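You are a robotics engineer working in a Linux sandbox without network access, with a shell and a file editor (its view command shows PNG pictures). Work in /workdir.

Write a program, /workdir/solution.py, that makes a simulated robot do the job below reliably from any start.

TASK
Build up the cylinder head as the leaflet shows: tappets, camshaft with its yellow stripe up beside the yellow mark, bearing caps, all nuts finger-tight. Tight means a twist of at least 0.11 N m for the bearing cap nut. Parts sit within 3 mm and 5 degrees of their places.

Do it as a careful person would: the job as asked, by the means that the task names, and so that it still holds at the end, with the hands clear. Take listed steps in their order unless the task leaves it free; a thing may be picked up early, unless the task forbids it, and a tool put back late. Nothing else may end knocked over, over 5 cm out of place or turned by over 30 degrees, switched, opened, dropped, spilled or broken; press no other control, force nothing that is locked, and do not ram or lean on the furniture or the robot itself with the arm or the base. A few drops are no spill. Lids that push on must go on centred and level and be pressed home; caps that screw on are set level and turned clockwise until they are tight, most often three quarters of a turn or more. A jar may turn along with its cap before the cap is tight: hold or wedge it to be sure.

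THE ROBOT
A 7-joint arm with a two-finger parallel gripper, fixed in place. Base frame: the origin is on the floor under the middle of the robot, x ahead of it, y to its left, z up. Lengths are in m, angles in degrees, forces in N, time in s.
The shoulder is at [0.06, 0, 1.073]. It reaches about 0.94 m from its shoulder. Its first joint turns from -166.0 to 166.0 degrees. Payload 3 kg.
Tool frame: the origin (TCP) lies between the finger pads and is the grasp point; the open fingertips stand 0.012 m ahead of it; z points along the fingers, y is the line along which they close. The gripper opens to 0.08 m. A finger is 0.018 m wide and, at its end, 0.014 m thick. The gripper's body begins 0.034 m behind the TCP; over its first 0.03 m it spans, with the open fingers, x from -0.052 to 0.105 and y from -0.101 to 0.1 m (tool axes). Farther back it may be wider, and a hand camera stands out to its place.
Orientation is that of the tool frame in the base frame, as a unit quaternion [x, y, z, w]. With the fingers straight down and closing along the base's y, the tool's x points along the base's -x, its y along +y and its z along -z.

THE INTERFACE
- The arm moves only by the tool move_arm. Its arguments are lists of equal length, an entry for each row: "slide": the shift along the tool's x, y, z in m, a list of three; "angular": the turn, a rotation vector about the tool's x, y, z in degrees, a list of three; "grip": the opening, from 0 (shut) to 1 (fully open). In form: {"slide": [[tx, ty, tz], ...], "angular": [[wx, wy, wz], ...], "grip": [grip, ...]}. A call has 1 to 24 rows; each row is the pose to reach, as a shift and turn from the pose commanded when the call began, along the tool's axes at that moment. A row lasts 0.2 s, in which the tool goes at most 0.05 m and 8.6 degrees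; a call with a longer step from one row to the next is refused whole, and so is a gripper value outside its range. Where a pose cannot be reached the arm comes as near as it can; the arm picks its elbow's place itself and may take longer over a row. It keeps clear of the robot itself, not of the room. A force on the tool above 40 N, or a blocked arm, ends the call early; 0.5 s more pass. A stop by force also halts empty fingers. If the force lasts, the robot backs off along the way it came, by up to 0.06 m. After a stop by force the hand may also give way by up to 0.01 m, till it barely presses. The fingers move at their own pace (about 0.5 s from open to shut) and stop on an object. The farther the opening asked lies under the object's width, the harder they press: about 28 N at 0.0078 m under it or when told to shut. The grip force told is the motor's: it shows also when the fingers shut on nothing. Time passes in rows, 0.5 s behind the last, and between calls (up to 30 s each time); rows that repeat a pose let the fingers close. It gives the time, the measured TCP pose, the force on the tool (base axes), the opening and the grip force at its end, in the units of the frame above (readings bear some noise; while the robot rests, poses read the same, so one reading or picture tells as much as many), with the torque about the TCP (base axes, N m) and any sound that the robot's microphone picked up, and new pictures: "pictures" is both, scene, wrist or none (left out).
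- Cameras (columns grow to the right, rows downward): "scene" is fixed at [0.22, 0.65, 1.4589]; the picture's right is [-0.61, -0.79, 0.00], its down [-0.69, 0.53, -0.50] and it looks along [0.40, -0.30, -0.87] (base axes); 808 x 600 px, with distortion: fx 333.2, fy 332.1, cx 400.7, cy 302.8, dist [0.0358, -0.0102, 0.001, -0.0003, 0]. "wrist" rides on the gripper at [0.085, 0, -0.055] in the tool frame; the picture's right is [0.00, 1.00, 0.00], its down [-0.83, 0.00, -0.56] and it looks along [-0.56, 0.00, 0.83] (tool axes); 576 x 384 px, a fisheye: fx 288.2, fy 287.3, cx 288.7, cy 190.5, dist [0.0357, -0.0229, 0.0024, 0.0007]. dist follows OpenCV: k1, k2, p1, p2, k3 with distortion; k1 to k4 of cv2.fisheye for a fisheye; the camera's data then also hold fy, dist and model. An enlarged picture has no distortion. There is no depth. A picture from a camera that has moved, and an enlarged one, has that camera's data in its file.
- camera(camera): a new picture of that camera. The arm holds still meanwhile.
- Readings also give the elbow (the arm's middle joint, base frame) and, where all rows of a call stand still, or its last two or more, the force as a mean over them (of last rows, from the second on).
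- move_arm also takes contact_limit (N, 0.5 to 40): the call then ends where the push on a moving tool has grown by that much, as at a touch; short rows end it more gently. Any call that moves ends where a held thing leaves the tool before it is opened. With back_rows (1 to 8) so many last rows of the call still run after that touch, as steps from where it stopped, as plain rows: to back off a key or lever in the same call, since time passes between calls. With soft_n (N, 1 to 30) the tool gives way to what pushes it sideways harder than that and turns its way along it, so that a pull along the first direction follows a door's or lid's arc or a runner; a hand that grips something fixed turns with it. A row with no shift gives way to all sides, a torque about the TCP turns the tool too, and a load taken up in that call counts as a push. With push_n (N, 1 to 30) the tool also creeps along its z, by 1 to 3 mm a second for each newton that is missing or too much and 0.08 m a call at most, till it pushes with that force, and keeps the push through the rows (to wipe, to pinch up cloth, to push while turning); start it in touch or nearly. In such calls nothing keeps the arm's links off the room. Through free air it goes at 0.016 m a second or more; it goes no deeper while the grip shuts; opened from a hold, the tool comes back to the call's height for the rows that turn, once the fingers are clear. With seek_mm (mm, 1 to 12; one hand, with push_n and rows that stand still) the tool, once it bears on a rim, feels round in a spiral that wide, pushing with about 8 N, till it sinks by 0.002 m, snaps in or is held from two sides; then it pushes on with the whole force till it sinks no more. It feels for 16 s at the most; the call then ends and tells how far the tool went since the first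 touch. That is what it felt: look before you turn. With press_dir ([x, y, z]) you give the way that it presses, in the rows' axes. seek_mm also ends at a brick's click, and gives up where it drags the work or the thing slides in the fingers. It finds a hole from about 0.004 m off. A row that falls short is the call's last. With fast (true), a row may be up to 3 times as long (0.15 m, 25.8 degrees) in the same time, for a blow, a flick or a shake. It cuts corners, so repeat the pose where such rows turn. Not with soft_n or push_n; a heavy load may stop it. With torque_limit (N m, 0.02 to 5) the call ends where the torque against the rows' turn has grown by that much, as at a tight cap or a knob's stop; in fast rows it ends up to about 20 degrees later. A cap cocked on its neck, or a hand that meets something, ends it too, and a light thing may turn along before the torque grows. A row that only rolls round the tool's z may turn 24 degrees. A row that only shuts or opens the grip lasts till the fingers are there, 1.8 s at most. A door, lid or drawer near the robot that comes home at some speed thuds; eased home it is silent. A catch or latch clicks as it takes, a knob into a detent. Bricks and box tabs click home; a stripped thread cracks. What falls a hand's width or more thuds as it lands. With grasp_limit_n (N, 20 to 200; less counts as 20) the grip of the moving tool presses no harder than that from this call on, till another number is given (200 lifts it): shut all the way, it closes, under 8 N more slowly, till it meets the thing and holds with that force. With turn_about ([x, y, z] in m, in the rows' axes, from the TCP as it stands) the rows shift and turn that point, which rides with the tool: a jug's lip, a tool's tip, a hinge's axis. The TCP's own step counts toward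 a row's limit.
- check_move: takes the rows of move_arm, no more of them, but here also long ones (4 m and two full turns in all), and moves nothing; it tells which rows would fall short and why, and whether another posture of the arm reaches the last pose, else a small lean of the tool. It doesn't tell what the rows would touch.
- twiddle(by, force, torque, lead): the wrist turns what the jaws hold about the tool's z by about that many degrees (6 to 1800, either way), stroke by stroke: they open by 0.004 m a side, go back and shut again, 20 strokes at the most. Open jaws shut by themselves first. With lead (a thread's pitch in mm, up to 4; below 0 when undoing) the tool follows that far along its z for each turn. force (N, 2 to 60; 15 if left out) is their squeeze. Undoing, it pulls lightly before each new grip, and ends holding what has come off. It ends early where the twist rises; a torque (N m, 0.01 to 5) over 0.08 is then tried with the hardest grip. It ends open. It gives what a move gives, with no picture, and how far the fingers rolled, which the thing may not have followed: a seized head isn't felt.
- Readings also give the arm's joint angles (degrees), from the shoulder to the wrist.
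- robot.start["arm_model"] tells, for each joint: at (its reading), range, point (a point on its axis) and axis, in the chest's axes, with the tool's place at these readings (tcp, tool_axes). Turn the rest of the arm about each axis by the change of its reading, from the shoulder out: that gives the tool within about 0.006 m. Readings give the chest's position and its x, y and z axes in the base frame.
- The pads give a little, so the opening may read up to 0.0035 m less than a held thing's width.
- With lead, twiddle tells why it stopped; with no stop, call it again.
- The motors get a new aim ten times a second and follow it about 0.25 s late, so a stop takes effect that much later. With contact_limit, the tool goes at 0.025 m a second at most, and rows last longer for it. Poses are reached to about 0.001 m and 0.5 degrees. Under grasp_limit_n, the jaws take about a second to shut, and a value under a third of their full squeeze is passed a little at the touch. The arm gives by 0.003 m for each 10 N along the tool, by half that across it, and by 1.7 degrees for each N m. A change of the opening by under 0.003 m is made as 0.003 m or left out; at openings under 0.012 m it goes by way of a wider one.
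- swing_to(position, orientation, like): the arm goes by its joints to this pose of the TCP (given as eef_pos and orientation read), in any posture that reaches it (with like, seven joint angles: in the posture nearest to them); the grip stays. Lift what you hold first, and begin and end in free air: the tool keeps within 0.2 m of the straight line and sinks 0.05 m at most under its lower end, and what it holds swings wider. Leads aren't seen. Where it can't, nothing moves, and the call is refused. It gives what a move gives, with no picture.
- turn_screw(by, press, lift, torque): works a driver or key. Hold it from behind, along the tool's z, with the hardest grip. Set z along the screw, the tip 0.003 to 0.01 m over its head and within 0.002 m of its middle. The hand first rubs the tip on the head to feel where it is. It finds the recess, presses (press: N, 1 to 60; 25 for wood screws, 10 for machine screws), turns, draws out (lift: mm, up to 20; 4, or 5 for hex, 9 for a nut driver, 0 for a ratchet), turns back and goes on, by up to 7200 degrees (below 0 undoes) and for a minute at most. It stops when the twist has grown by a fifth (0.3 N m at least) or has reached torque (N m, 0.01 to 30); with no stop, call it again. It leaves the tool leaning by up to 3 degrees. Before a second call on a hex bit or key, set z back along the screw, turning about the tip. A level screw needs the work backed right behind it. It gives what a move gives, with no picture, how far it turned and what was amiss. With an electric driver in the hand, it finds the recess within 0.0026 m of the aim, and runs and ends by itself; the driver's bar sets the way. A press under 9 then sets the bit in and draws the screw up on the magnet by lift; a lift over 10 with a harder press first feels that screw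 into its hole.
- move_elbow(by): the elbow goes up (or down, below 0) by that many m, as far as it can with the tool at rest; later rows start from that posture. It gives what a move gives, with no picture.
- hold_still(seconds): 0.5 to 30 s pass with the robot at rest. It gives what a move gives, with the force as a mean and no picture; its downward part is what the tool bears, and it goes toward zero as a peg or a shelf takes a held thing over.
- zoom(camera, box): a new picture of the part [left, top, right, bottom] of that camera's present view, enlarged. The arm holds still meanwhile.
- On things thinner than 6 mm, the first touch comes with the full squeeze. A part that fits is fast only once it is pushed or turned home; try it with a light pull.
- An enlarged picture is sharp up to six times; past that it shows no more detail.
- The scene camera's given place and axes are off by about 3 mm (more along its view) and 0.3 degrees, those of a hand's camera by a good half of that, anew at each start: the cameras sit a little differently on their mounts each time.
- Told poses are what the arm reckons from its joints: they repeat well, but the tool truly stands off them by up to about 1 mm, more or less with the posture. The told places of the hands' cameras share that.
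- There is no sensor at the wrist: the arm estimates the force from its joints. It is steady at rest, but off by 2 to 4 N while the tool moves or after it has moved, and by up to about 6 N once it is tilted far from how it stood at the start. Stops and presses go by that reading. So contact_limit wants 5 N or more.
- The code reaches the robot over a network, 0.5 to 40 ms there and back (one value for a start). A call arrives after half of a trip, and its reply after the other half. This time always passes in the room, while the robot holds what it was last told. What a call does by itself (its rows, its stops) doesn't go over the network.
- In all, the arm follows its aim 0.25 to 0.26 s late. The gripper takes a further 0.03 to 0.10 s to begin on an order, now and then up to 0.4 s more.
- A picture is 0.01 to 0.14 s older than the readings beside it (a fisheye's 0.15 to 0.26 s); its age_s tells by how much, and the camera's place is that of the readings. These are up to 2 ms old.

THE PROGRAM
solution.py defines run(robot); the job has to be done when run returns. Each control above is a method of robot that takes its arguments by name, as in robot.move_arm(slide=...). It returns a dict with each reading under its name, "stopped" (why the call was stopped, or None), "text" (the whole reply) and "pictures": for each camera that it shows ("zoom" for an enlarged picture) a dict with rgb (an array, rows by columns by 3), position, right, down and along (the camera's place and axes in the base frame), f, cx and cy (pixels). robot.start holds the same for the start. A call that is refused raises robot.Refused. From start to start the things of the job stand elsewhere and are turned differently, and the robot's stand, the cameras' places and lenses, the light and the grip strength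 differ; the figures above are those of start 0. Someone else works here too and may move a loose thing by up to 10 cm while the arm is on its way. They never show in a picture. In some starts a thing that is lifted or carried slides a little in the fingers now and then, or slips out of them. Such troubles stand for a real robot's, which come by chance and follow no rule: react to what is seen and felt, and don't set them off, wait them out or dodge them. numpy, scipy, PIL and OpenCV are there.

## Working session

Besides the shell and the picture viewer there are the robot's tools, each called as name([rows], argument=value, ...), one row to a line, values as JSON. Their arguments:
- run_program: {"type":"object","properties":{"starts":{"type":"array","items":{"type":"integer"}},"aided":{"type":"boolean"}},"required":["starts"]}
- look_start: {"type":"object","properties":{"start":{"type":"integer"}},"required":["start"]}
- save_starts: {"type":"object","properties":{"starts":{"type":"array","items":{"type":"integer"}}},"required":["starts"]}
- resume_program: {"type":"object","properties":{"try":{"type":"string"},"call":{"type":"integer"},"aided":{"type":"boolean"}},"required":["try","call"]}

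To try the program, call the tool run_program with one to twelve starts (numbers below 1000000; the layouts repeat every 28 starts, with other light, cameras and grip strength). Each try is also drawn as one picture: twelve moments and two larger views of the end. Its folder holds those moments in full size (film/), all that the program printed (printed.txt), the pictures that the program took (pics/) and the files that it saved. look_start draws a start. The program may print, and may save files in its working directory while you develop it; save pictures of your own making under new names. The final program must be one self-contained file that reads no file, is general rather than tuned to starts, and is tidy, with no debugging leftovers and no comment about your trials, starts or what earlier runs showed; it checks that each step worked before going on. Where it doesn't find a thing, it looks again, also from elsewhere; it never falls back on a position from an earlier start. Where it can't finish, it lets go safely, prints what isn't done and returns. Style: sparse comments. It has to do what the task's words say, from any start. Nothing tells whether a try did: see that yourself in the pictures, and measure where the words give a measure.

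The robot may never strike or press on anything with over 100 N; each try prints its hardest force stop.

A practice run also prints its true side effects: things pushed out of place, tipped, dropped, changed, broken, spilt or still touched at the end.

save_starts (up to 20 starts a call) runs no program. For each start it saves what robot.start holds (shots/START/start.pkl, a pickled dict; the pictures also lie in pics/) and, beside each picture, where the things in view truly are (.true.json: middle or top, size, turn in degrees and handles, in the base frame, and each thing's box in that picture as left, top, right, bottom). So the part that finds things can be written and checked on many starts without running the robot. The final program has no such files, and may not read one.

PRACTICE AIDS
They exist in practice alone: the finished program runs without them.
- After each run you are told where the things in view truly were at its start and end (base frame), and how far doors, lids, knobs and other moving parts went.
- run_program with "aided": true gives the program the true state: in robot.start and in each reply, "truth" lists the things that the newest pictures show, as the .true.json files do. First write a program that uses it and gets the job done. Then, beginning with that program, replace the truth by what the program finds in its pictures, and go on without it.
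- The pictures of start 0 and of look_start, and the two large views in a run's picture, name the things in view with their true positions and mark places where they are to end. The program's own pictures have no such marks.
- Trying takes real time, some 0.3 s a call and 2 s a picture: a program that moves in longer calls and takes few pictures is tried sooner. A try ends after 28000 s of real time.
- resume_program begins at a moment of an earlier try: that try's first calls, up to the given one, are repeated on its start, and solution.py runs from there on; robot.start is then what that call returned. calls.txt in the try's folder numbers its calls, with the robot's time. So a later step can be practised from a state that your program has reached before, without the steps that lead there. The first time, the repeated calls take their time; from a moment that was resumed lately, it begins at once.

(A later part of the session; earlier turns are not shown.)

```bash
cd /workdir; ls -R runs/004_start0; cat runs/004_start0/calls.txt; grep -v "^\[{" runs/004_start0/printed.txt | cut -c1-400 | head -80
```

```text
runs/004_start0:
calls.txt
film
film.png
pics
printed.txt
solution.py
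x_a.pkl
x_a.png
x_a1.pkl
x_a1.png
x_b.pkl
x_b.png
x_b1.pkl
x_b1.png
x_c.pkl
x_c.png
x_c1.pkl
x_c1.png
x_c2.pkl
x_c2.png
x_c3.pkl
x_c3.png
x_s.pkl
x_s.png

runs/004_start0/film:
00_0s.png
01_0s.png
02_0s.png
03_6s.png
04_6s.png
05_6s.png
06_6s.png
07_6s.png
08_6s.png
09_6s.png
10_6s.png
11_6s.png

runs/004_start0/pics:
000_scene.json
000_scene.png
000_wrist.json
000_wrist.png
002_wrist.json
002_wrist.png
003_zoom.json
003_zoom.png
005_wrist.json
005_wrist.png
006_zoom.json
006_zoom.png
009_wrist.json
009_wrist.png
010_zoom.json
010_zoom.png
011_zoom.json
011_zoom.png
012_zoom.json
012_zoom.png
013_zoom.json
013_zoom.png
1 2.5 s move_arm
2 2.6 s camera
3 2.6 s zoom
4 3.9 s move_arm
5 4.0 s camera
6 4.0 s zoom
7 6.1 s move_arm
8 6.1 s camera
9 6.1 s zoom
10 6.1 s zoom
11 6.2 s zoom
12 6.2 s zoom
['Refused', 'start']
time_s: 2.5
eef_pos: [0.5002, 0.4806, 1.0794]
orientation: [-0.383, 0.924, 0.0, -0.002]
wrist_force: [0.2, 0.2, 0.6]
moment: [-0.13, -0.01, 0.04]
width: 0.0801
gripper_force: 0.1
joint angles: [30.9, 19.0, 19.2, 92.9, -6.5, 69.4, 6.4]
elbow: [0.1969, 0.1141, 1.3459]
joints allow a turn about the tool's z of: [110.0, -240.0]
chest position: [0.0, 0.0001, 1.0729]
chest axes: [[1.0, 0.0, 0.0], [0.0, 1.0, 0.0], [0.0, 0.0, 1.0]]
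taken [{'name': 'large silver tappet', 'centre': [0.213, 0.701, 0.757], 'size': [0.033, 0.033, 0.026], 'yaw': -28.0, 'tilt': 0, 'foot_top_z': [0.744, 0.77]}, {'name': 'small black tappet', 'centre': [0.277, 0.666, 0.757], 'size': [0.028, 0.028, 0.026], 'yaw': -28.0, 'tilt': 0, 'foot_top_z': [0.744, 0.77]}, {'name': 'large silver tappet', 'centre': [0.309, 0.726, 0.757], 'size': [0.033, 0.033, 0.02
x_a1 {'position': array([0.4395, 0.4201, 1.1345]), 'right': array([-0.7077,  0.7066,  0.0008]), 'down': array([0.5855, 0.5858, 0.5604]), 'along': array([ 0.3955,  0.3971, -0.8282]), 'f': 511.0, 'cx': 289.5, 'cy': 284.6, 'age_s': 0.25, 'rgb': (576, 576, 3)}
time_s: 3.9
eef_pos: [0.4998, 0.5188, 1.0502]
orientation: [-0.373, 0.902, 0.084, 0.202]
wrist_force: [0.3, -0.4, -0.1]
moment: [-0.04, -0.04, 0.19]
width: 0.0801
gripper_force: 0.0
joint angles: [32.4, 14.3, 18.1, 112.5, -12.8, 29.2, 14.0]
elbow: [0.1758, 0.104, 1.3601]
joints allow a turn about the tool's z of: [110.0, -250.0]
chest position: [0.0, 0.0001, 1.0729]
chest axes: [[1.0, 0.0, 0.0], [0.0, 1.0, 0.0], [0.0, 0.0, 1.0]]
taken [{'name': 'large silver tappet', 'centre': [0.213, 0.701, 0.757], 'size': [0.033, 0.033, 0.026], 'yaw': -28.0, 'tilt': 0, 'foot_top_z': [0.744, 0.77]}, {'name': 'small black tappet', 'centre': [0.277, 0.666, 0.757], 'size': [0.028, 0.028, 0.026], 'yaw': -28.0, 'tilt': 0, 'foot_top_z': [0.744, 0.77]}, {'name': 'large silver tappet', 'centre': [0.309, 0.726, 0.757], 'size': [0.033, 0.033, 0.02
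x_b1 {'position': array([0.4278, 0.448 , 1.0633]), 'right': array([-7.054e-01,  7.088e-01, -7.000e-04]), 'down': array([0.3593, 0.3585, 0.8615]), 'along': array([ 0.611 ,  0.6075, -0.5076]), 'f': 511.0, 'cx': 289.5, 'cy': 284.6, 'age_s': 0.239, 'rgb': (576, 576, 3)}
time_s: 6.1
eef_pos: [0.5317, 0.5583, 1.0509]
orientation: [-0.379, 0.919, -0.042, -0.101]
wrist_force: [0.0, 0.1, 0.1]
moment: [-0.09, 0.07, 0.07]
width: 0.0801
gripper_force: 0.0
joint angles: [43.7, 56.2, 16.4, 33.6, -11.8, 103.7, 8.0]
elbow: [0.265, 0.2289, 1.1828]
out of reach, approached as far as the arm can: row 6 (row 6: the arm is stretched; short by 0.009 m and 6.0 degrees)
joints allow a turn about the tool's z of: [110.0, -220.0]
chest position: [0.0, 0.0001, 1.0729]
chest axes: [[1.0, 0.0, 0.0], [0.0, 1.0, 0.0], [0.0, 0.0, 1.0]]
taken [{'name': 'large silver tappet', 'centre': [0.213, 0.701, 0.757], 'size': [0.033, 0.033, 0.026], 'yaw': -28.0, 'tilt': 0, 'foot_top_z': [0.744, 0.77]}, {'name': 'small black tappet', 'centre': [0.277, 0.666, 0.757], 'size': [0.028, 0.028, 0.026], 'yaw': -28.0, 'tilt': 0, 'foot_top_z': [0.744, 0.77]}, {'name': 'large silver tappet', 'centre': [0.309, 0.726, 0.757], 'size': [0.033, 0.033, 0.02
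x_c1 {'position': array([0.4807, 0.5078, 1.1227]), 'right': array([-7.061e-01,  7.081e-01,  1.000e-04]), 'down': array([0.6582, 0.6562, 0.3692]), 'along': array([ 0.2613,  0.2607, -0.9294]), 'f': 511.0, 'cx': 289.5, 'cy': 284.6, 'age_s': 0.234, 'rgb': (576, 576, 3)}
x_c2 {'position': array([0.4807, 0.5078, 1.1226]), 'right': array([-0.7061,  0.7081,  0.    ]), 'down': array([0.6582, 0.6562, 0.369 ]), 'along': array([ 0.2612,  0.2606, -0.9295]), 'f': 1707.6, 'cx': 292.0, 'cy': 278.6, 'age_s': 0.23, 'rgb': (576, 576, 3)}
x_c3 {'position': array([0.4807, 0.5078, 1.1225]), 'right': array([-7.061e-01,  7.081e-01, -1.000e-04]), 'down': array([0.6582, 0.6563, 0.3689]), 'along': array([ 0.2612,  0.2604, -0.9295]), 'f': 798.3, 'cx': 264.3, 'cy': 270.2, 'age_s': 0.237, 'rgb': (576, 576, 3)}
x_s {'position': array([0.22  , 0.65  , 1.4589]), 'right': array([-0.6074, -0.7944,  0.    ]), 'down': array([-0.6891,  0.5269, -0.4976]), 'along': array([ 0.3953, -0.3022, -0.8674]), 'f': 776.5, 'cx': 929.0, 'cy': 285.2, 'age_s': 0.038, 'rgb': (603, 808, 3)}
```

View /workdir/runs/004_start0/film.png

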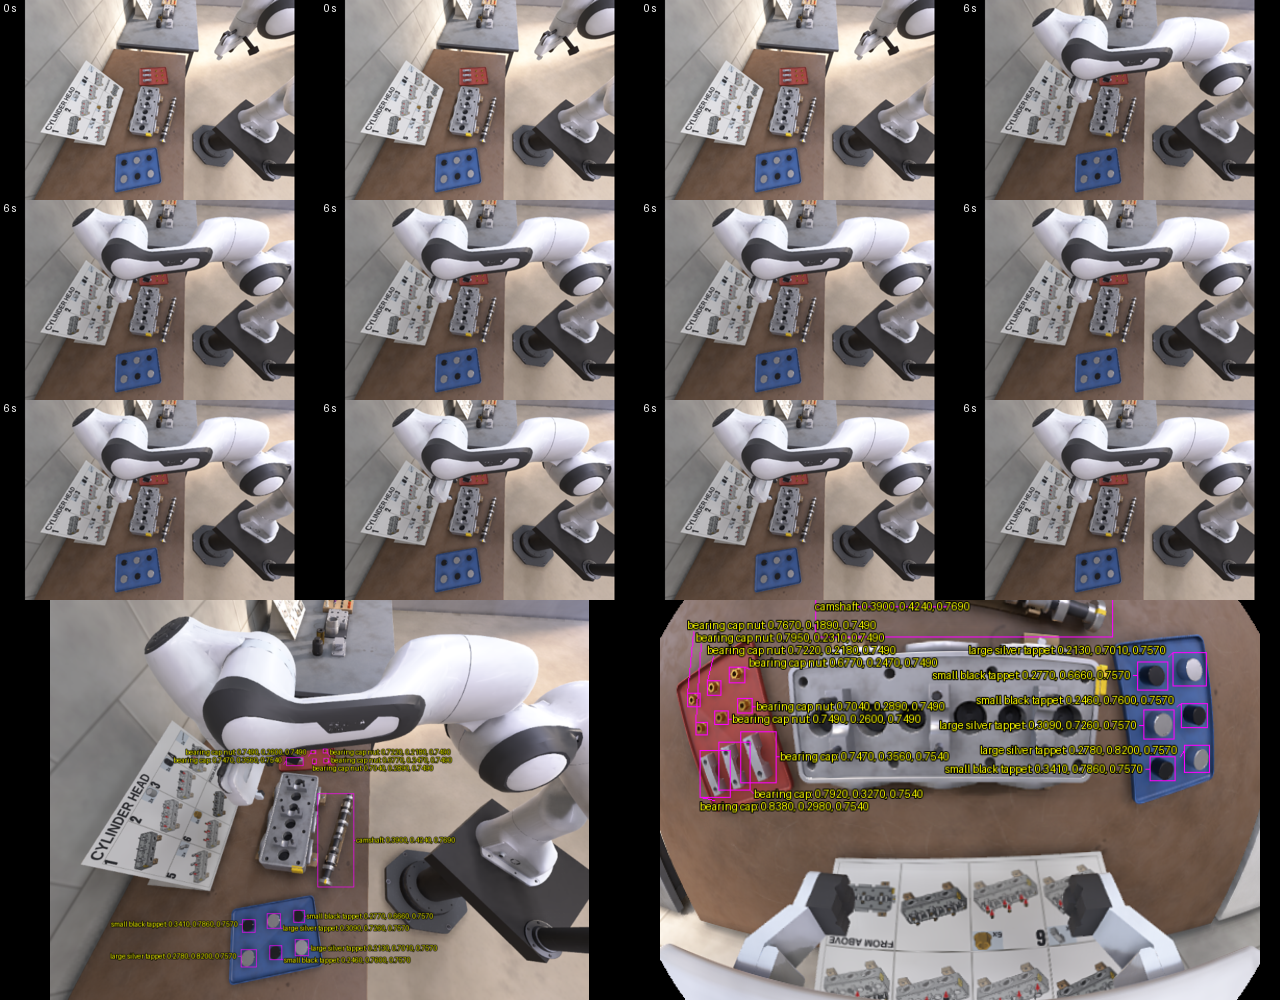

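```bash
cd /workdir; python3 -c "
import cv2,numpy as np
d='runs/004_start0/'
r=lambda n:cv2.imread(d+n+'.png')
cv2.imwrite('v/a.png',np.vstack([np.hstack([r('x_a'),r('x_b'),r('x_c')]),np.hstack([r('x_a1')[::-1,::-1],r('x_b1')[::-1,::-1],r('x_c1')[::-1,::-1]])]))
"
```

```text
(no output)
```

View /workdir/v/a.png

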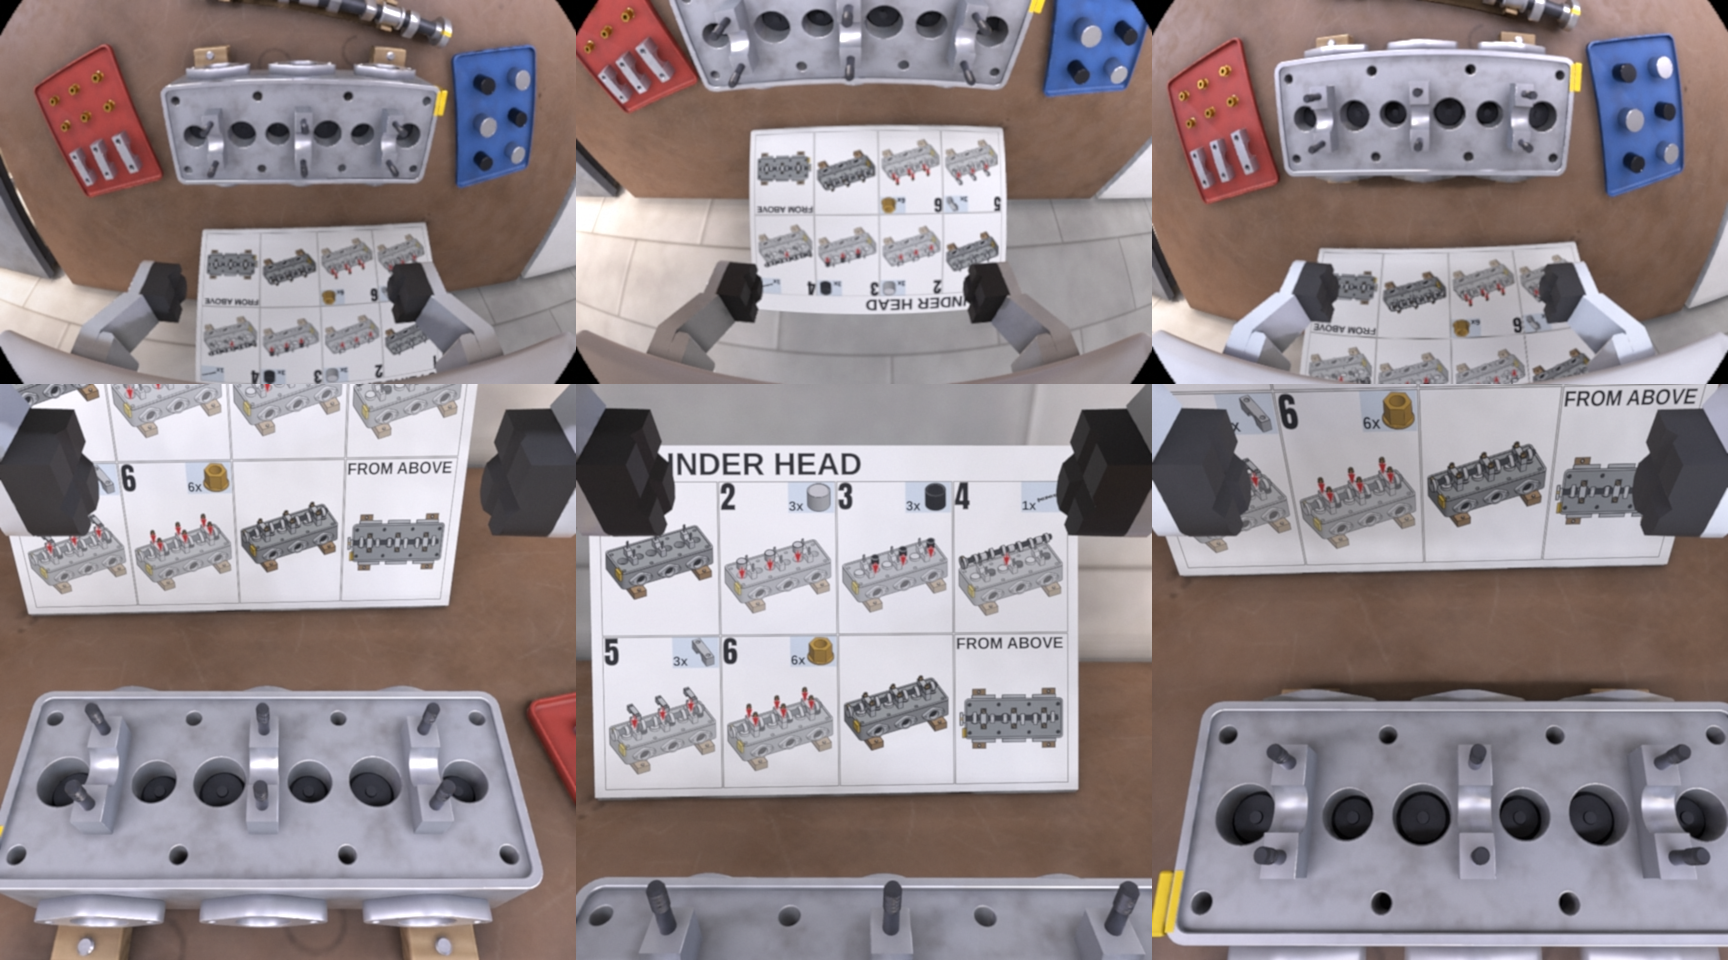

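View /workdir/runs/004_start0/x_s.png

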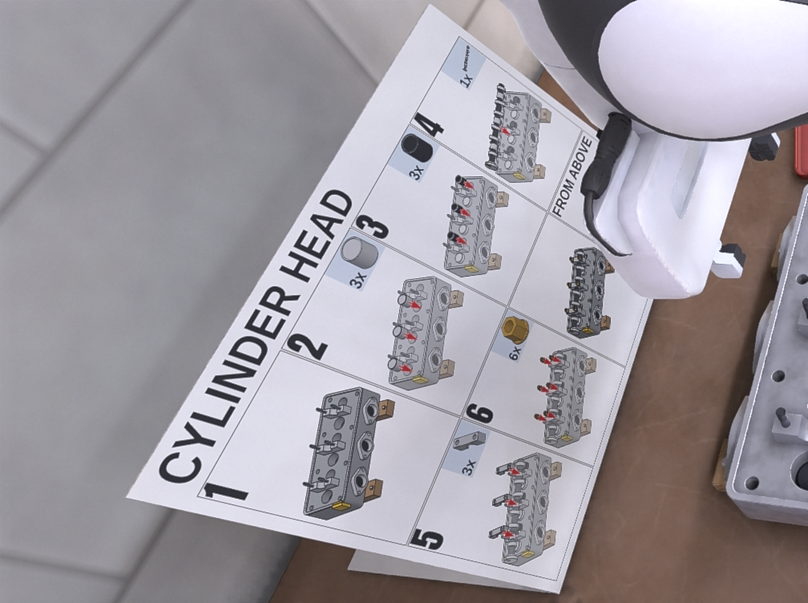

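```bash
cd /workdir; cat > lib.py <<'E'
import numpy as np, pickle, cv2, json
from scipy.spatial.transform import Rotation as Rot
def load(f):
    r=pickle.load(open(f,'rb'))
    return list(r['pictures'].values())[0], r
def axes(p): return np.array([p['right'],p['down'],p['along']],float)
def proj(p,X):
    X=np.asarray(X,float); c=(X.reshape(-1,3)-np.array(p['position']))@axes(p).T
    x=c[:,:2]/c[:,2:]
    m=p.get('model')
    if m=='fisheye':
        r=np.linalg.norm(c[:,:2],axis=1)+1e-12; t=np.arctan2(r,c[:,2]); k=p['dist']
        td=t*(1+k[0]*t**2+k[1]*t**4+k[2]*t**6+k[3]*t**8); x=c[:,:2]*(td/r)[:,None]
    elif m=='radial':
        k=p['dist']; r2=(x**2).sum(1); rad=1+k[0]*r2+k[1]*r2**2+k[4]*r2**3
        x=np.stack([x[:,0]*rad+2*k[2]*x[:,0]*x[:,1]+k[3]*(r2+2*x[:,0]**2),x[:,1]*rad+k[2]*(r2+2*x[:,1]**2)+2*k[3]*x[:,0]*x[:,1]],1)
    return (x*[p['f'],p.get('fy',p['f'])]+[p['cx'],p['cy']]).reshape(X.shape[:-1]+(2,))
def ray(p,uv):
    uv=np.asarray(uv,float).reshape(-1,2); K=np.array([[p['f'],0,p['cx']],[0,p.get('fy',p['f']),p['cy']],[0,0,1]])
    m=p.get('model')
    if m=='fisheye': x=cv2.fisheye.undistortPoints(uv[None],K,np.array(p['dist'],float))[0]
    elif m=='radial': x=cv2.undistortPoints(uv[None],K,np.array(p['dist'],float)).reshape(-1,2)
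    else: x=(uv-[p['cx'],p['cy']])/p['f']
    d=np.c_[x,np.ones(len(x))]@axes(p); return d/np.linalg.norm(d,axis=1)[:,None]
def hit(p,uv,z):
    d=ray(p,uv); o=np.array(p['position']); return o+d*((z-o[2])/d[:,2])[:,None]
def tri(obs):
    A=np.zeros((3,3));b=np.zeros(3)
    for p,uv in obs:
        d=ray(p,uv)[0];M=np.eye(3)-np.outer(d,d);A+=M;b+=M@np.array(p['position'])
    X=np.linalg.solve(A,b); return X,[np.round(proj(p,X)-uv,1) for p,uv in obs]
E
python3 -c "
from lib import *
a,_=load('runs/004_start0/x_a1.pkl'); c,_=load('runs/004_start0/x_c1.pkl');b,_=load('runs/004_start0/x_b1.pkl')
f=lambda x,y,o:(575-(x-o),575-(y-384))
for pa,pc in [((193,719),(1387,735)),((338,719),(1555,735)),((178,855),(1382,903)),((347,855),(1569,903)),((16,855),(1201,903)),((261,789),(1480,856)),((263,708),(1478,750))]:
    print(tri([(a,f(*pa,0)),(c,f(*pc,1152))]))
for pa,pb in [((26,607),(596,795)),((449,602),(1077,788)),((123,465),(723,638))]:
    print(tri([(a,f(*pa,0)),(b,f(*pb,576))]))
"

```

```text
(array([0.51434955, 0.58344467, 0.83200244]), [array([-0.4,  0.2]), array([ 0.4, -0.2])])
(array([0.5831413 , 0.51389825, 0.83320785]), [array([-0.5,  0.3]), array([ 0.6, -0.3])])
(array([0.45138749, 0.51957274, 0.83281408]), [array([-0.4,  0.2]), array([ 0.5, -0.2])])
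(array([0.51994934, 0.45091972, 0.83308604]), [array([-0.1,  0.1]), array([ 0.1, -0.1])])
(array([0.38499439, 0.58619989, 0.83169559]), [array([0., 0.]), array([ 0. , -0.1])])
(array([0.5008011 , 0.50043867, 0.87918091]), [array([ 0.7, -0.2]), array([-0.7,  0.2])])
(array([0.53469303, 0.53410579, 0.8815178 ]), [array([ 0.2, -0. ]), array([-0.2,  0. ])])
(array([0.50075197, 0.86177186, 0.73393111]), [array([-1.4,  0. ]), array([1.6, 0.1])])
(array([0.80924419, 0.55335318, 0.74159506]), [array([0., 0.]), array([-0.,  0.])])
(array([0.61798302, 0.79775685, 0.87325916]), [array([1.6, 0.3]), array([-1.6, -0.3])])
```

```bash
cd /workdir; cat > xbase.py <<'E'
import numpy as np, pickle, cv2
from scipy.spatial.transform import Rotation as Rot
def axes(p): return np.array([p['right'],p['down'],p['along']],float)
def proj(p,X):
    X=np.asarray(X,float); c=(X.reshape(-1,3)-np.array(p['position']))@axes(p).T
    x=c[:,:2]/c[:,2:]
    m=p.get('model')
    if m=='fisheye':
        r=np.linalg.norm(c[:,:2],axis=1)+1e-12; t=np.arctan2(r,c[:,2]); k=p['dist']
        td=t*(1+k[0]*t**2+k[1]*t**4+k[2]*t**6+k[3]*t**8); x=c[:,:2]*(td/r)[:,None]
    elif m=='radial':
        k=p['dist']; r2=(x**2).sum(1); rad=1+k[0]*r2+k[1]*r2**2+k[4]*r2**3
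        x=x*rad[:,None]
    return (x*[p['f'],p.get('fy',p['f'])]+[p['cx'],p['cy']]).reshape(X.shape[:-1]+(2,))
def down(yaw, tilt=0):
    R0=np.array([[-1,0,0],[0,1,0],[0,0,-1.]])
    return Rot.from_euler('z',yaw,degrees=True).as_matrix()@R0@Rot.from_euler('y',tilt,degrees=True).as_matrix()
CP=np.array([0.085,0,-0.055]); CA=np.array([-0.5635,0,0.826])
class A:
    def __init__(s,robot):
        s.r=robot; s.last=robot.start; s.g=1.0; s.n=0
        s.w=robot.start['pictures']['wrist'] if 'wrist' in robot.start['pictures'] else None
        if s.w is None: s.w=robot.camera(camera='wrist')['pictures']['wrist']
        p,R=s.pose(); s.cp=R.T@(s.w['position']-p); s.cR=axes(s.w)@R
    def pose(s):
        return np.array(s.last['eef_pos']), Rot.from_quat(s.last['orientation']).as_matrix()
    def go(s,p,R=None,step=0.045,hold=0,**k):
        p0,R0=s.pose()
        if R is None: R=R0
        d=R0.T@(np.array(p)-p0); w=Rot.from_matrix(R0.T@R).as_rotvec(degrees=True)
        n=int(max(1,np.ceil(np.linalg.norm(d)/step),np.ceil(np.linalg.norm(w)/8)))
        n=min(n,24-hold)
        f=np.r_[np.arange(1,n+1)/n,np.ones(hold)]
        s.last=s.r.move_arm(slide=[list(map(float,d*a)) for a in f],angular=[list(map(float,w*a)) for a in f],grip=[s.g]*len(f),**k)
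        s.show()
    def show(s):
        l=s.last
        print(l['time_s'],l['eef_pos'],l['orientation'],'F',l['wrist_force'],'M',l['moment'],'w',l['width'],l['gripper_force'],l['stopped'],[x for x in l['text'].split('\n') if x.split(':')[0] not in ('time_s','eef_pos','orientation','wrist_force','moment','width','gripper_force','joint angles','elbow','chest position','chest axes',"joints allow a turn about the tool's z of")])
    def aim(s,X,dist,yaw,tilt):
        R=down(yaw,tilt); s.go(np.array(X)-R@(CP+CA*dist),R,hold=2)
    def zat(s,name,X,half):
        p,R=s.pose(); w=dict(s.w); w['position']=p+R@s.cp; w['right'],w['down'],w['along']=s.cR@R.T
        c=proj(w,X); h=w['f']*half/np.linalg.norm(np.array(X)-w['position'])
        s.zoom(name,[int(max(0,c[0]-h)),int(max(0,c[1]-h)),int(min(575,c[0]+h)),int(min(383,c[1]+h))])
    def zoom(s,name,box,cam='wrist'):
        r=s.r.zoom(camera=cam,box=box)
        p=r['pictures']['zoom']
        print(name,box,p['f'],p['rgb'].shape)
        r['tool']=s.pose()
        pickle.dump(r,open(name+'.pkl','wb'))
        cv2.imwrite(name+'.png',p['rgb'][:,:,::-1])
    def cam(s,name,cam='wrist'):
        r=s.r.camera(camera=cam)
        r['tool']=s.pose()
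        pickle.dump(r,open(name+'.pkl','wb'))
        cv2.imwrite(name+'.png',r['pictures'][cam]['rgb'][:,:,::-1])
E
cp xbase.py solution.py; cat >> solution.py <<'E'
def run(robot):
    a=A(robot)
    a.go([0.5,0.52,1.05],down(45,-25))
    for i in range(4):
        for j in range(2):
            x0=176+i*62; y0=124+j*78
            a.zoom(f'l{j}{i}',[x0-6,y0,x0+78,y0+90])
    H=np.array([0.5173,0.5173,0.833]); u=np.array([1,-1,0])/2**.5; v=np.array([1,1,0])/2**.5
    a.go([0.5,0.5,1.02],down(45,25))
    for k,off in enumerate([-0.1,0,0.1]):
        a.aim(H+u*off,0.24,45,30)
        a.zat(f'top{k}',H+u*off,0.065)
    a.aim(H,0.26,45,-10); a.zat('front',H,0.07)
    a.aim(H+u*0.1,0.24,135,0); a.zat('end',H+u*0.1+[0,0,0.02],0.06); a.cam('endw')
    C=np.array([0.39,0.424,0.769]); cu=np.array([np.cos(np.radians(-55)),np.sin(np.radians(-55)),0])
    a.go([0.42,0.42,1.05],down(35,25))
    for k,off in enumerate([-0.11,0,0.11]):
        a.aim(C+cu*off,0.26,35,30)
        a.zat(f'cam{k}',C+cu*off,0.07)
    a.aim(C,0.3,35,0); a.cam('camw')
    a.zat('camf0',C-cu*0.11,0.07);a.zat('camf1',C,0.07);a.zat('camf2',C+cu*0.11,0.07)
    P=np.array([0.747,0.356,0.754])
    a.go([0.7,0.3,1.02],down(30,0))
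    a.aim(P,0.24,30,10); a.zat('cap',P,0.05); a.zat('nut',[0.704,0.289,0.749],0.03)
    a.aim(P,0.22,-30,0); a.zat('cap2',P,0.05); a.zat('nut2',[0.704,0.289,0.749],0.03)
E
```

```text
(no output)
```

run_program(starts=[0])

```text
start 0: the program ran to its end; ended at 32 s after 40 calls; force stops 0; side effects: none; picture: runs/005_start0/film.png
truly, at the start (base frame, m): large silver tappet middle [0.213, 0.701, 0.757], turned -28.0 degrees; small black tappet middle [0.277, 0.666, 0.757], turned -28.0 degrees; large silver tappet middle [0.309, 0.726, 0.757], turned -28.0 degrees; small black tappet middle [0.246, 0.76, 0.757], turned -28.0 degrees; large silver tappet middle [0.278, 0.82, 0.757], turned -28.0 degrees; small black tappet middle [0.341, 0.786, 0.757], turned -28.0 degrees; camshaft middle [0.39, 0.424, 0.769], turned -55.0 degrees; bearing cap middle [0.747, 0.356, 0.754], turned -31.0 degrees; bearing cap middle [0.792, 0.327, 0.754], turned -36.0 degrees; bearing cap middle [0.838, 0.298, 0.754], turned -32.0 degrees; bearing cap nut middle [0.704, 0.289, 0.749], turned -33.0 degrees; bearing cap nut middle [0.677, 0.247, 0.749], turned -24.0 degrees; bearing cap nut middle [0.749, 0.26, 0.749], turned -16.0 degrees; bearing cap nut middle [0.722, 0.218, 0.749], turned -7.0 degrees; bearing cap nut middle [0.795, 0.231, 0.749], turned 1.0 degrees; bearing cap nut middle [0.767, 0.189, 0.749], turned 10.0 degrees
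truly, at the end (base frame, m): large silver tappet middle [0.213, 0.701, 0.757], turned -28.0 degrees; small black tappet middle [0.277, 0.666, 0.757], turned -28.0 degrees; large silver tappet middle [0.309, 0.726, 0.757], turned -28.0 degrees; small black tappet middle [0.246, 0.76, 0.757], turned -28.0 degrees; large silver tappet middle [0.278, 0.82, 0.757], turned -28.0 degrees; small black tappet middle [0.341, 0.786, 0.757], turned -28.0 degrees; camshaft middle [0.39, 0.424, 0.769], turned -55.0 degrees; bearing cap middle [0.747, 0.356, 0.754], turned -31.0 degrees; bearing cap middle [0.792, 0.327, 0.754], turned -36.0 degrees; bearing cap middle [0.838, 0.298, 0.754], turned -32.0 degrees; bearing cap nut middle [0.704, 0.289, 0.749], turned -33.0 degrees; bearing cap nut middle [0.677, 0.247, 0.749], turned -24.0 degrees; bearing cap nut middle [0.749, 0.26, 0.749], turned -16.0 degrees; bearing cap nut middle [0.722, 0.218, 0.749], turned -7.0 degrees; bearing cap nut middle [0.795, 0.231, 0.749], turned 1.0 degrees; bearing cap nut middle [0.767, 0.189, 0.749], turned 10.0 degrees
reach, approached as far as the arm can: row 1 (row 1: the arm is stretched; short by 0.026 m and 1.0 degrees)']
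top1 [180, 145, 320, 286] 1093.5 (576, 576, 3)
8.0 [0.4968, 0.5304, 1.0009] [-0.371, 0.898, -0.091, -0.217] F [-0.8, 1.0, -0.7] M [-0.17, 0.03, 0.12] w 0.0801 0.1 None ['out of reach, approached as far as the arm can: row 1 (row 1: the arm is stretched; short by 0.024 m and 1.0 degrees)']
top2 [96, 151, 225, 280] 987.2 (576, 576, 3)
10.2 [0.4552, 0.4551, 0.9801] [-0.383, 0.92, 0.033, 0.081] F [0.6, 1.6, 0.7] M [-0.17, 0.22, 0.13] w 0.0801 0.1 None ['mean force: [0.56, 1.28, 0.49]']
front [211, 113, 366, 268] 1020.0 (576, 576, 3)
13.6 [0.6233, 0.4104, 0.9762] [0.924, -0.382, -0.002, 0.0] F [1.0, 0.3, -0.6] M [-0.19, 0.11, 0.16] w 0.0801 0.0 None ['mean force: [0.48, 0.3, -0.39]']
end [210, 128, 364, 283] 1017.5 (576, 576, 3)
16.9 [0.4197, 0.4208, 1.0492] [-0.292, 0.931, -0.065, -0.207] F [-0.1, -0.4, -1.0] M [-0.09, 0.16, -0.05] w 0.0801 0.1 None []
18.6 [0.3491, 0.5294, 0.9378] [-0.292, 0.922, -0.078, -0.244] F [-1.0, 0.4, -0.2] M [-0.06, 0.06, 0.16] w 0.0801 0.0 None ['mean force: [-0.77, 0.69, -0.15]']
cam0 [211, 112, 367, 267] 1016.0 (576, 576, 3)
20.2 [0.4117, 0.4387, 0.9378] [-0.288, 0.922, -0.078, -0.247] F [-0.9, 0.4, 0.9] M [-0.14, 0.02, 0.2] w 0.0801 0.0 None ['mean force: [-0.7, 0.32, 1.01]']
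cam1 [211, 114, 367, 269] 1016.0 (576, 576, 3)
21.7 [0.4752, 0.3496, 0.9384] [-0.292, 0.921, -0.079, -0.247] F [0.1, 1.9, -0.1] M [-0.27, 0.17, 0.0] w 0.0801 0.0 None ['mean force: [0.14, 1.34, -0.1]']
cam2 [211, 113, 366, 268] 1020.0 (576, 576, 3)
23.5 [0.3209, 0.3753, 0.9617] [-0.301, 0.954, 0.001, -0.001] F [-0.6, 0.6, -0.6] M [-0.14, 0.12, 0.11] w 0.0801 0.1 None ['mean force: [-0.77, 0.71, -0.5]']
camf0 [327, 129, 453, 255] 1125.0 (576, 576, 3)
camf1 [221, 125, 355, 259] 1194.8 (576, 576, 3)
camf2 [124, 129, 250, 255] 1124.0 (576, 576, 3)
26.7 [0.6999, 0.3003, 1.0214] [-0.26, 0.966, 0.0, -0.001] F [0.7, -0.5, -0.7] M [-0.23, 0.14, 0.04] w 0.0801 0.1 None []
28.4 [0.7261, 0.3437, 0.9036] [-0.258, 0.962, -0.023, -0.081] F [-0.6, 0.7, 0.6] M [-0.16, 0.03, 0.07] w 0.0801 0.1 None ['mean force: [-0.26, 0.89, 0.13]']
cap [229, 130, 349, 250] 1343.0 (576, 576, 3)
nut [204, 66, 280, 142] 1901.5 (576, 576, 3)
31.7 [0.7133, 0.3759, 0.8801] [0.259, 0.966, 0.001, -0.003] F [0.0, 1.3, 0.9] M [-0.25, 0.14, 0.13] w 0.0801 0.1 None ['mean force: [0.44, 1.09, 0.7]']
cap2 [222, 128, 353, 258] 1225.5 (576, 576, 3)
nut2 [152, 149, 225, 222] 1995.7 (576, 576, 3)
```

```bash
cd /workdir; cat > grid.py <<'E'
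import sys,cv2,numpy as np
# grid.py out cols size flip files...
out,cols,size,flip=sys.argv[1],int(sys.argv[2]),int(sys.argv[3]),int(sys.argv[4])
ims=[]
for f in sys.argv[5:]:
    im=cv2.imread(f)
    if flip: im=im[::-1,::-1].copy()
    k=size/max(im.shape[:2]); 
    if abs(k-1)>1e-3: im=cv2.resize(im,None,fx=k,fy=k,interpolation=cv2.INTER_AREA if k<1 else cv2.INTER_CUBIC)
    cv2.putText(im,f.split('/')[-1][:-4],(3,14),0,0.5,(0,255,255),1)
    ims.append(im)
H=max(i.shape[0] for i in ims);W=max(i.shape[1] for i in ims)
ims=[cv2.copyMakeBorder(i,0,H-i.shape[0],0,W-i.shape[1],0) for i in ims]
while len(ims)%cols: ims.append(np.zeros_like(ims[0]))
cv2.imwrite(out,np.vstack([np.hstack(ims[i:i+cols]) for i in range(0,len(ims),cols)]))
E
d=runs/005_start0; python3 grid.py v/a.png 4 480 1 $d/l13.png $d/l12.png $d/l11.png $d/l10.png $d/l03.png $d/l02.png $d/l01.png $d/l00.png; python3 grid.py v/b.png 3 576 1 $d/top?.png $d/front.png $d/end.png $d/endw.png;  python3 grid.py v/c.png 3 576 1 $d/cam?.png $d/camf?.png; head -30 $d/printed.txt | cut -c1-250
```

```text
2.9 [0.4995, 0.5201, 1.0498] [-0.372, 0.903, 0.081, 0.198] F [-0.3, 0.3, 0.3] M [-0.21, -0.04, 0.13] w 0.0801 0.1 None []
l00 [170, 124, 254, 214] 1721.3 (576, 576, 3)
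l10 [170, 202, 254, 292] 1652.9 (576, 576, 3)
l01 [232, 124, 316, 214] 1793.1 (576, 576, 3)
l11 [232, 202, 316, 292] 1737.5 (576, 576, 3)
l02 [294, 124, 378, 214] 1761.2 (576, 576, 3)
l12 [294, 202, 378, 292] 1700.9 (576, 576, 3)
l03 [356, 124, 440, 214] 1659.2 (576, 576, 3)
l13 [356, 202, 440, 292] 1585.8 (576, 576, 3)
5.1 [0.5006, 0.5, 1.0214] [-0.375, 0.902, -0.079, -0.198] F [-0.9, 0.6, 1.5] M [-0.11, 0.04, 0.13] w 0.0801 0.0 None []
6.4 [0.4867, 0.5397, 1.0043] [-0.373, 0.898, -0.089, -0.214] F [0.5, 0.2, -0.1] M [-0.07, 0.19, 0.12] w 0.0801 0.0 None ['out of reach, approached as far as the arm can: row 2 (row 2: the arm is stretched; short by 0.035 m and 2.0 degrees)']
top0 [287, 147, 424, 284] 1089.8 (576, 576, 3)
7.2 [0.4883, 0.5384, 1.0035] [-0.372, 0.899, -0.088, -0.214] F [-0.2, 0.7, 0.9] M [-0.18, 0.11, 0.14] w 0.0801 0.1 None ['out of reach, approached as far as the arm can: row 1 (row 1: the arm is stretched; short by 0.026 m and 1.0 degrees)']
top1 [180, 145, 320, 286] 1093.5 (576, 576, 3)
8.0 [0.4968, 0.5304, 1.0009] [-0.371, 0.898, -0.091, -0.217] F [-0.8, 1.0, -0.7] M [-0.17, 0.03, 0.12] w 0.0801 0.1 None ['out of reach, approached as far as the arm can: row 1 (row 1: the arm is stretched; short by 0.024 m and 1.0 degrees)']
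top2 [96, 151, 225, 280] 987.2 (576, 576, 3)
10.2 [0.4552, 0.4551, 0.9801] [-0.383, 0.92, 0.033, 0.081] F [0.6, 1.6, 0.7] M [-0.17, 0.22, 0.13] w 0.0801 0.1 None ['mean force: [0.56, 1.28, 0.49]']
front [211, 113, 366, 268] 1020.0 (576, 576, 3)
13.6 [0.6233, 0.4104, 0.9762] [0.924, -0.382, -0.002, 0.0] F [1.0, 0.3, -0.6] M [-0.19, 0.11, 0.16] w 0.0801 0.0 None ['mean force: [0.48, 0.3, -0.39]']
end [210, 128, 364, 283] 1017.5 (576, 576, 3)
16.9 [0.4197, 0.4208, 1.0492] [-0.292, 0.931, -0.065, -0.207] F [-0.1, -0.4, -1.0] M [-0.09, 0.16, -0.05] w 0.0801 0.1 None []
18.6 [0.3491, 0.5294, 0.9378] [-0.292, 0.922, -0.078, -0.244] F [-1.0, 0.4, -0.2] M [-0.06, 0.06, 0.16] w 0.0801 0.0 None ['mean force: [-0.77, 0.69, -0.15]']
cam0 [211, 112, 367, 267] 1016.0 (576, 576, 3)
20.2 [0.4117, 0.4387, 0.9378] [-0.288, 0.922, -0.078, -0.247] F [-0.9, 0.4, 0.9] M [-0.14, 0.02, 0.2] w 0.0801 0.0 None ['mean force: [-0.7, 0.32, 1.01]']
cam1 [211, 114, 367, 269] 1016.0 (576, 576, 3)
21.7 [0.4752, 0.3496, 0.9384] [-0.292, 0.921, -0.079, -0.247] F [0.1, 1.9, -0.1] M [-0.27, 0.17, 0.0] w 0.0801 0.0 None ['mean force: [0.14, 1.34, -0.1]']
cam2 [211, 113, 366, 268] 1020.0 (576, 576, 3)
23.5 [0.3209, 0.3753, 0.9617] [-0.301, 0.954, 0.001, -0.001] F [-0.6, 0.6, -0.6] M [-0.14, 0.12, 0.11] w 0.0801 0.1 None ['mean force: [-0.77, 0.71, -0.5]']
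camf0 [327, 129, 453, 255] 1125.0 (576, 576, 3)
camf1 [221, 125, 355, 259] 1194.8 (576, 576, 3)
```

View /workdir/v/a.png

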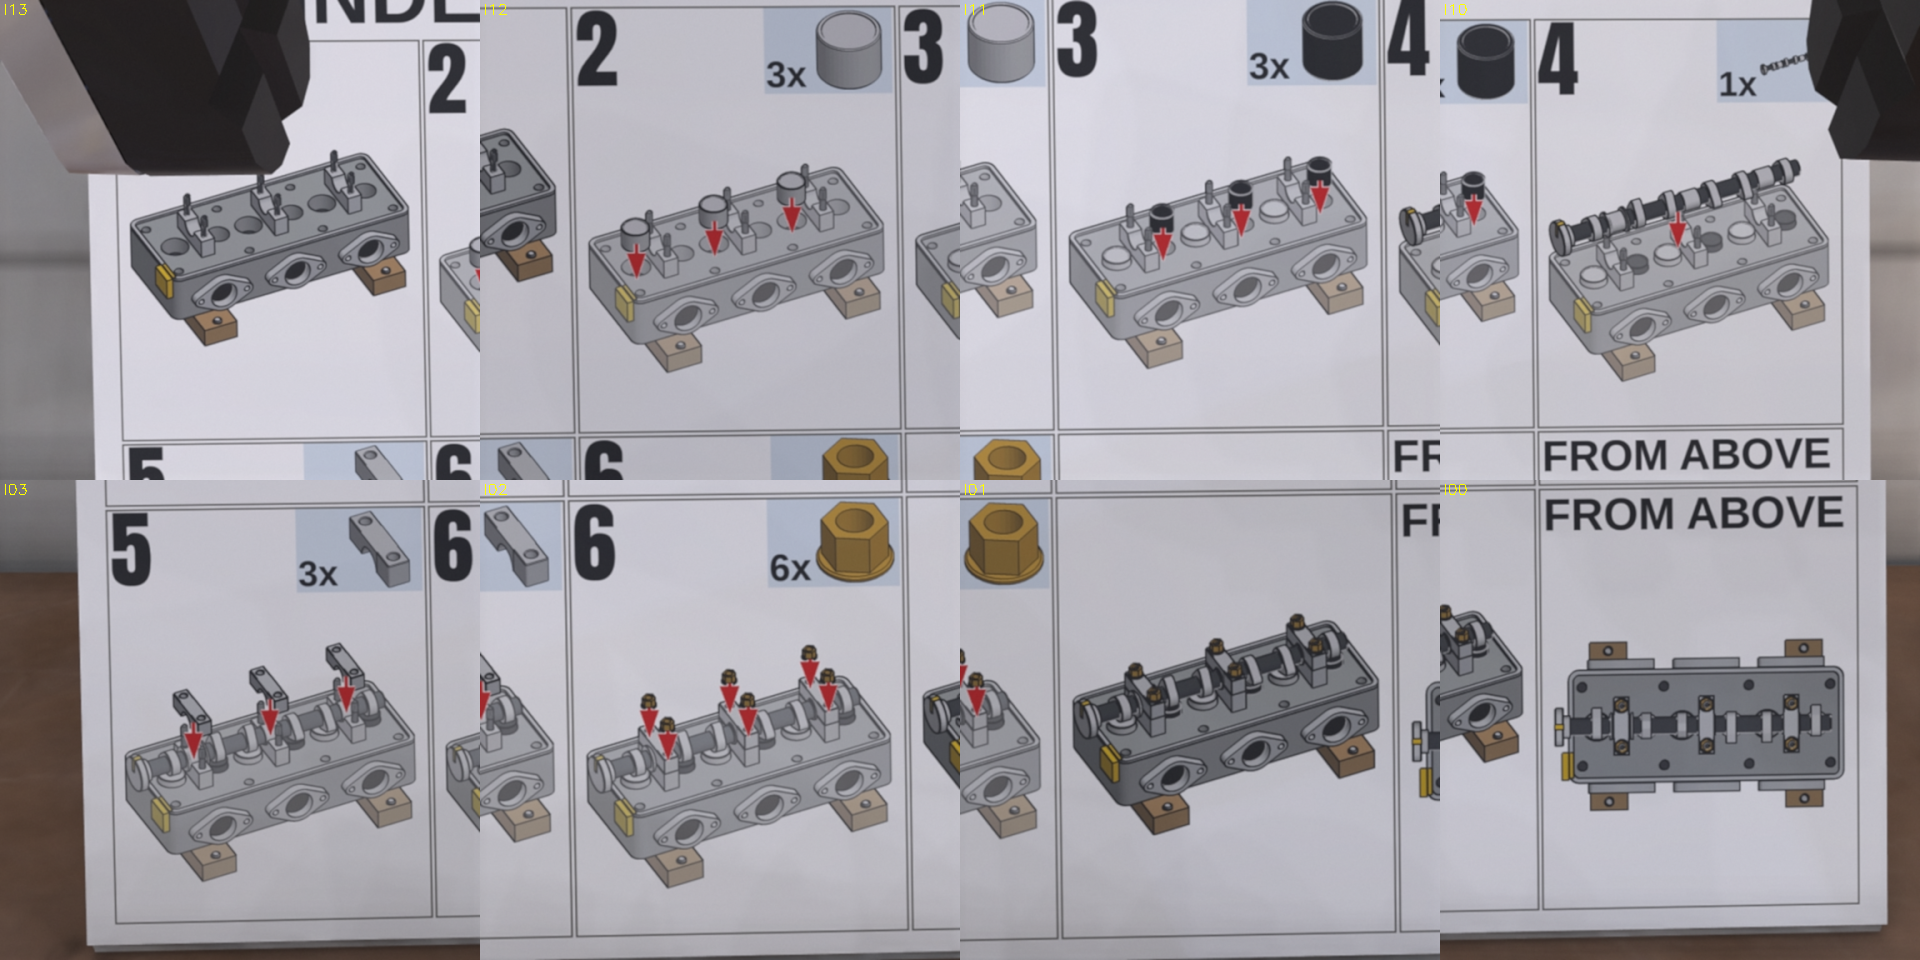

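View /workdir/v/b.png

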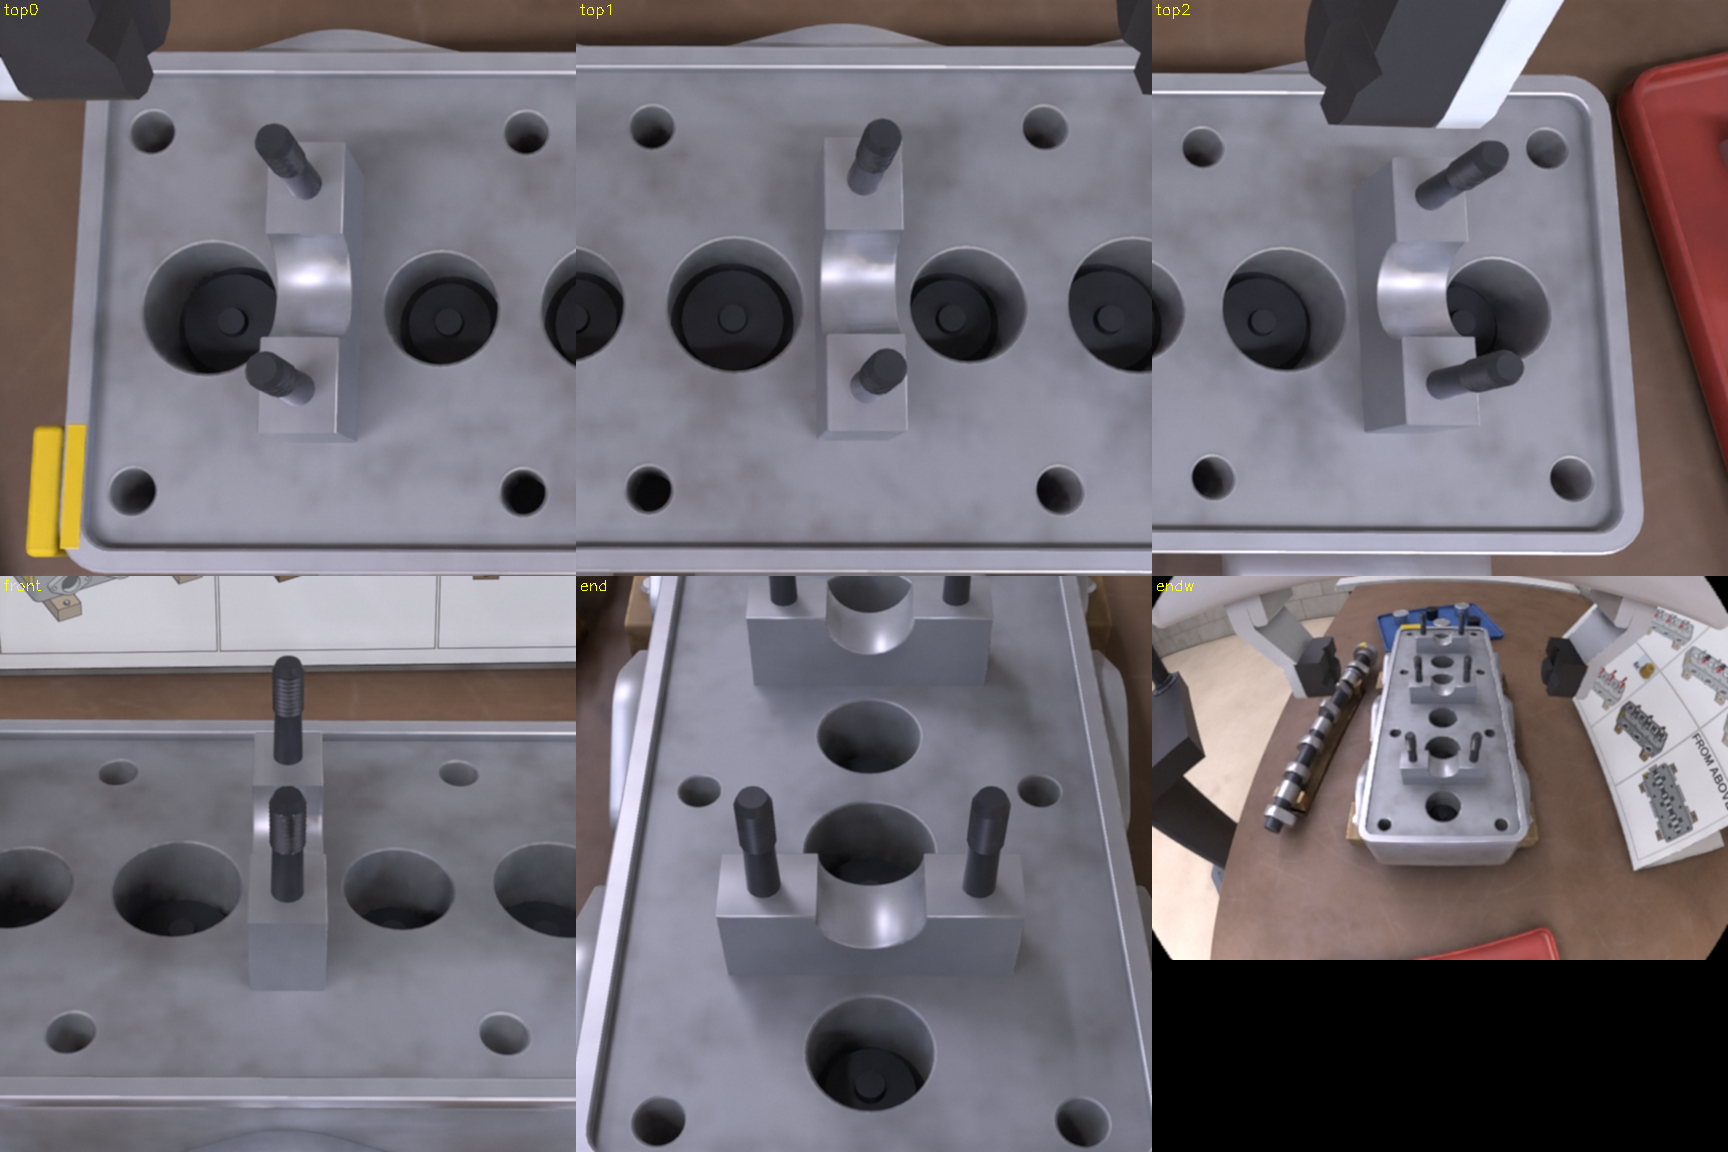

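```bash
cd /workdir; d=runs/005_start0; python3 grid.py v/b.png 4 480 1 $d/cap.png $d/cap2.png $d/nut.png $d/nut2.png
```

```text
(no output)
```

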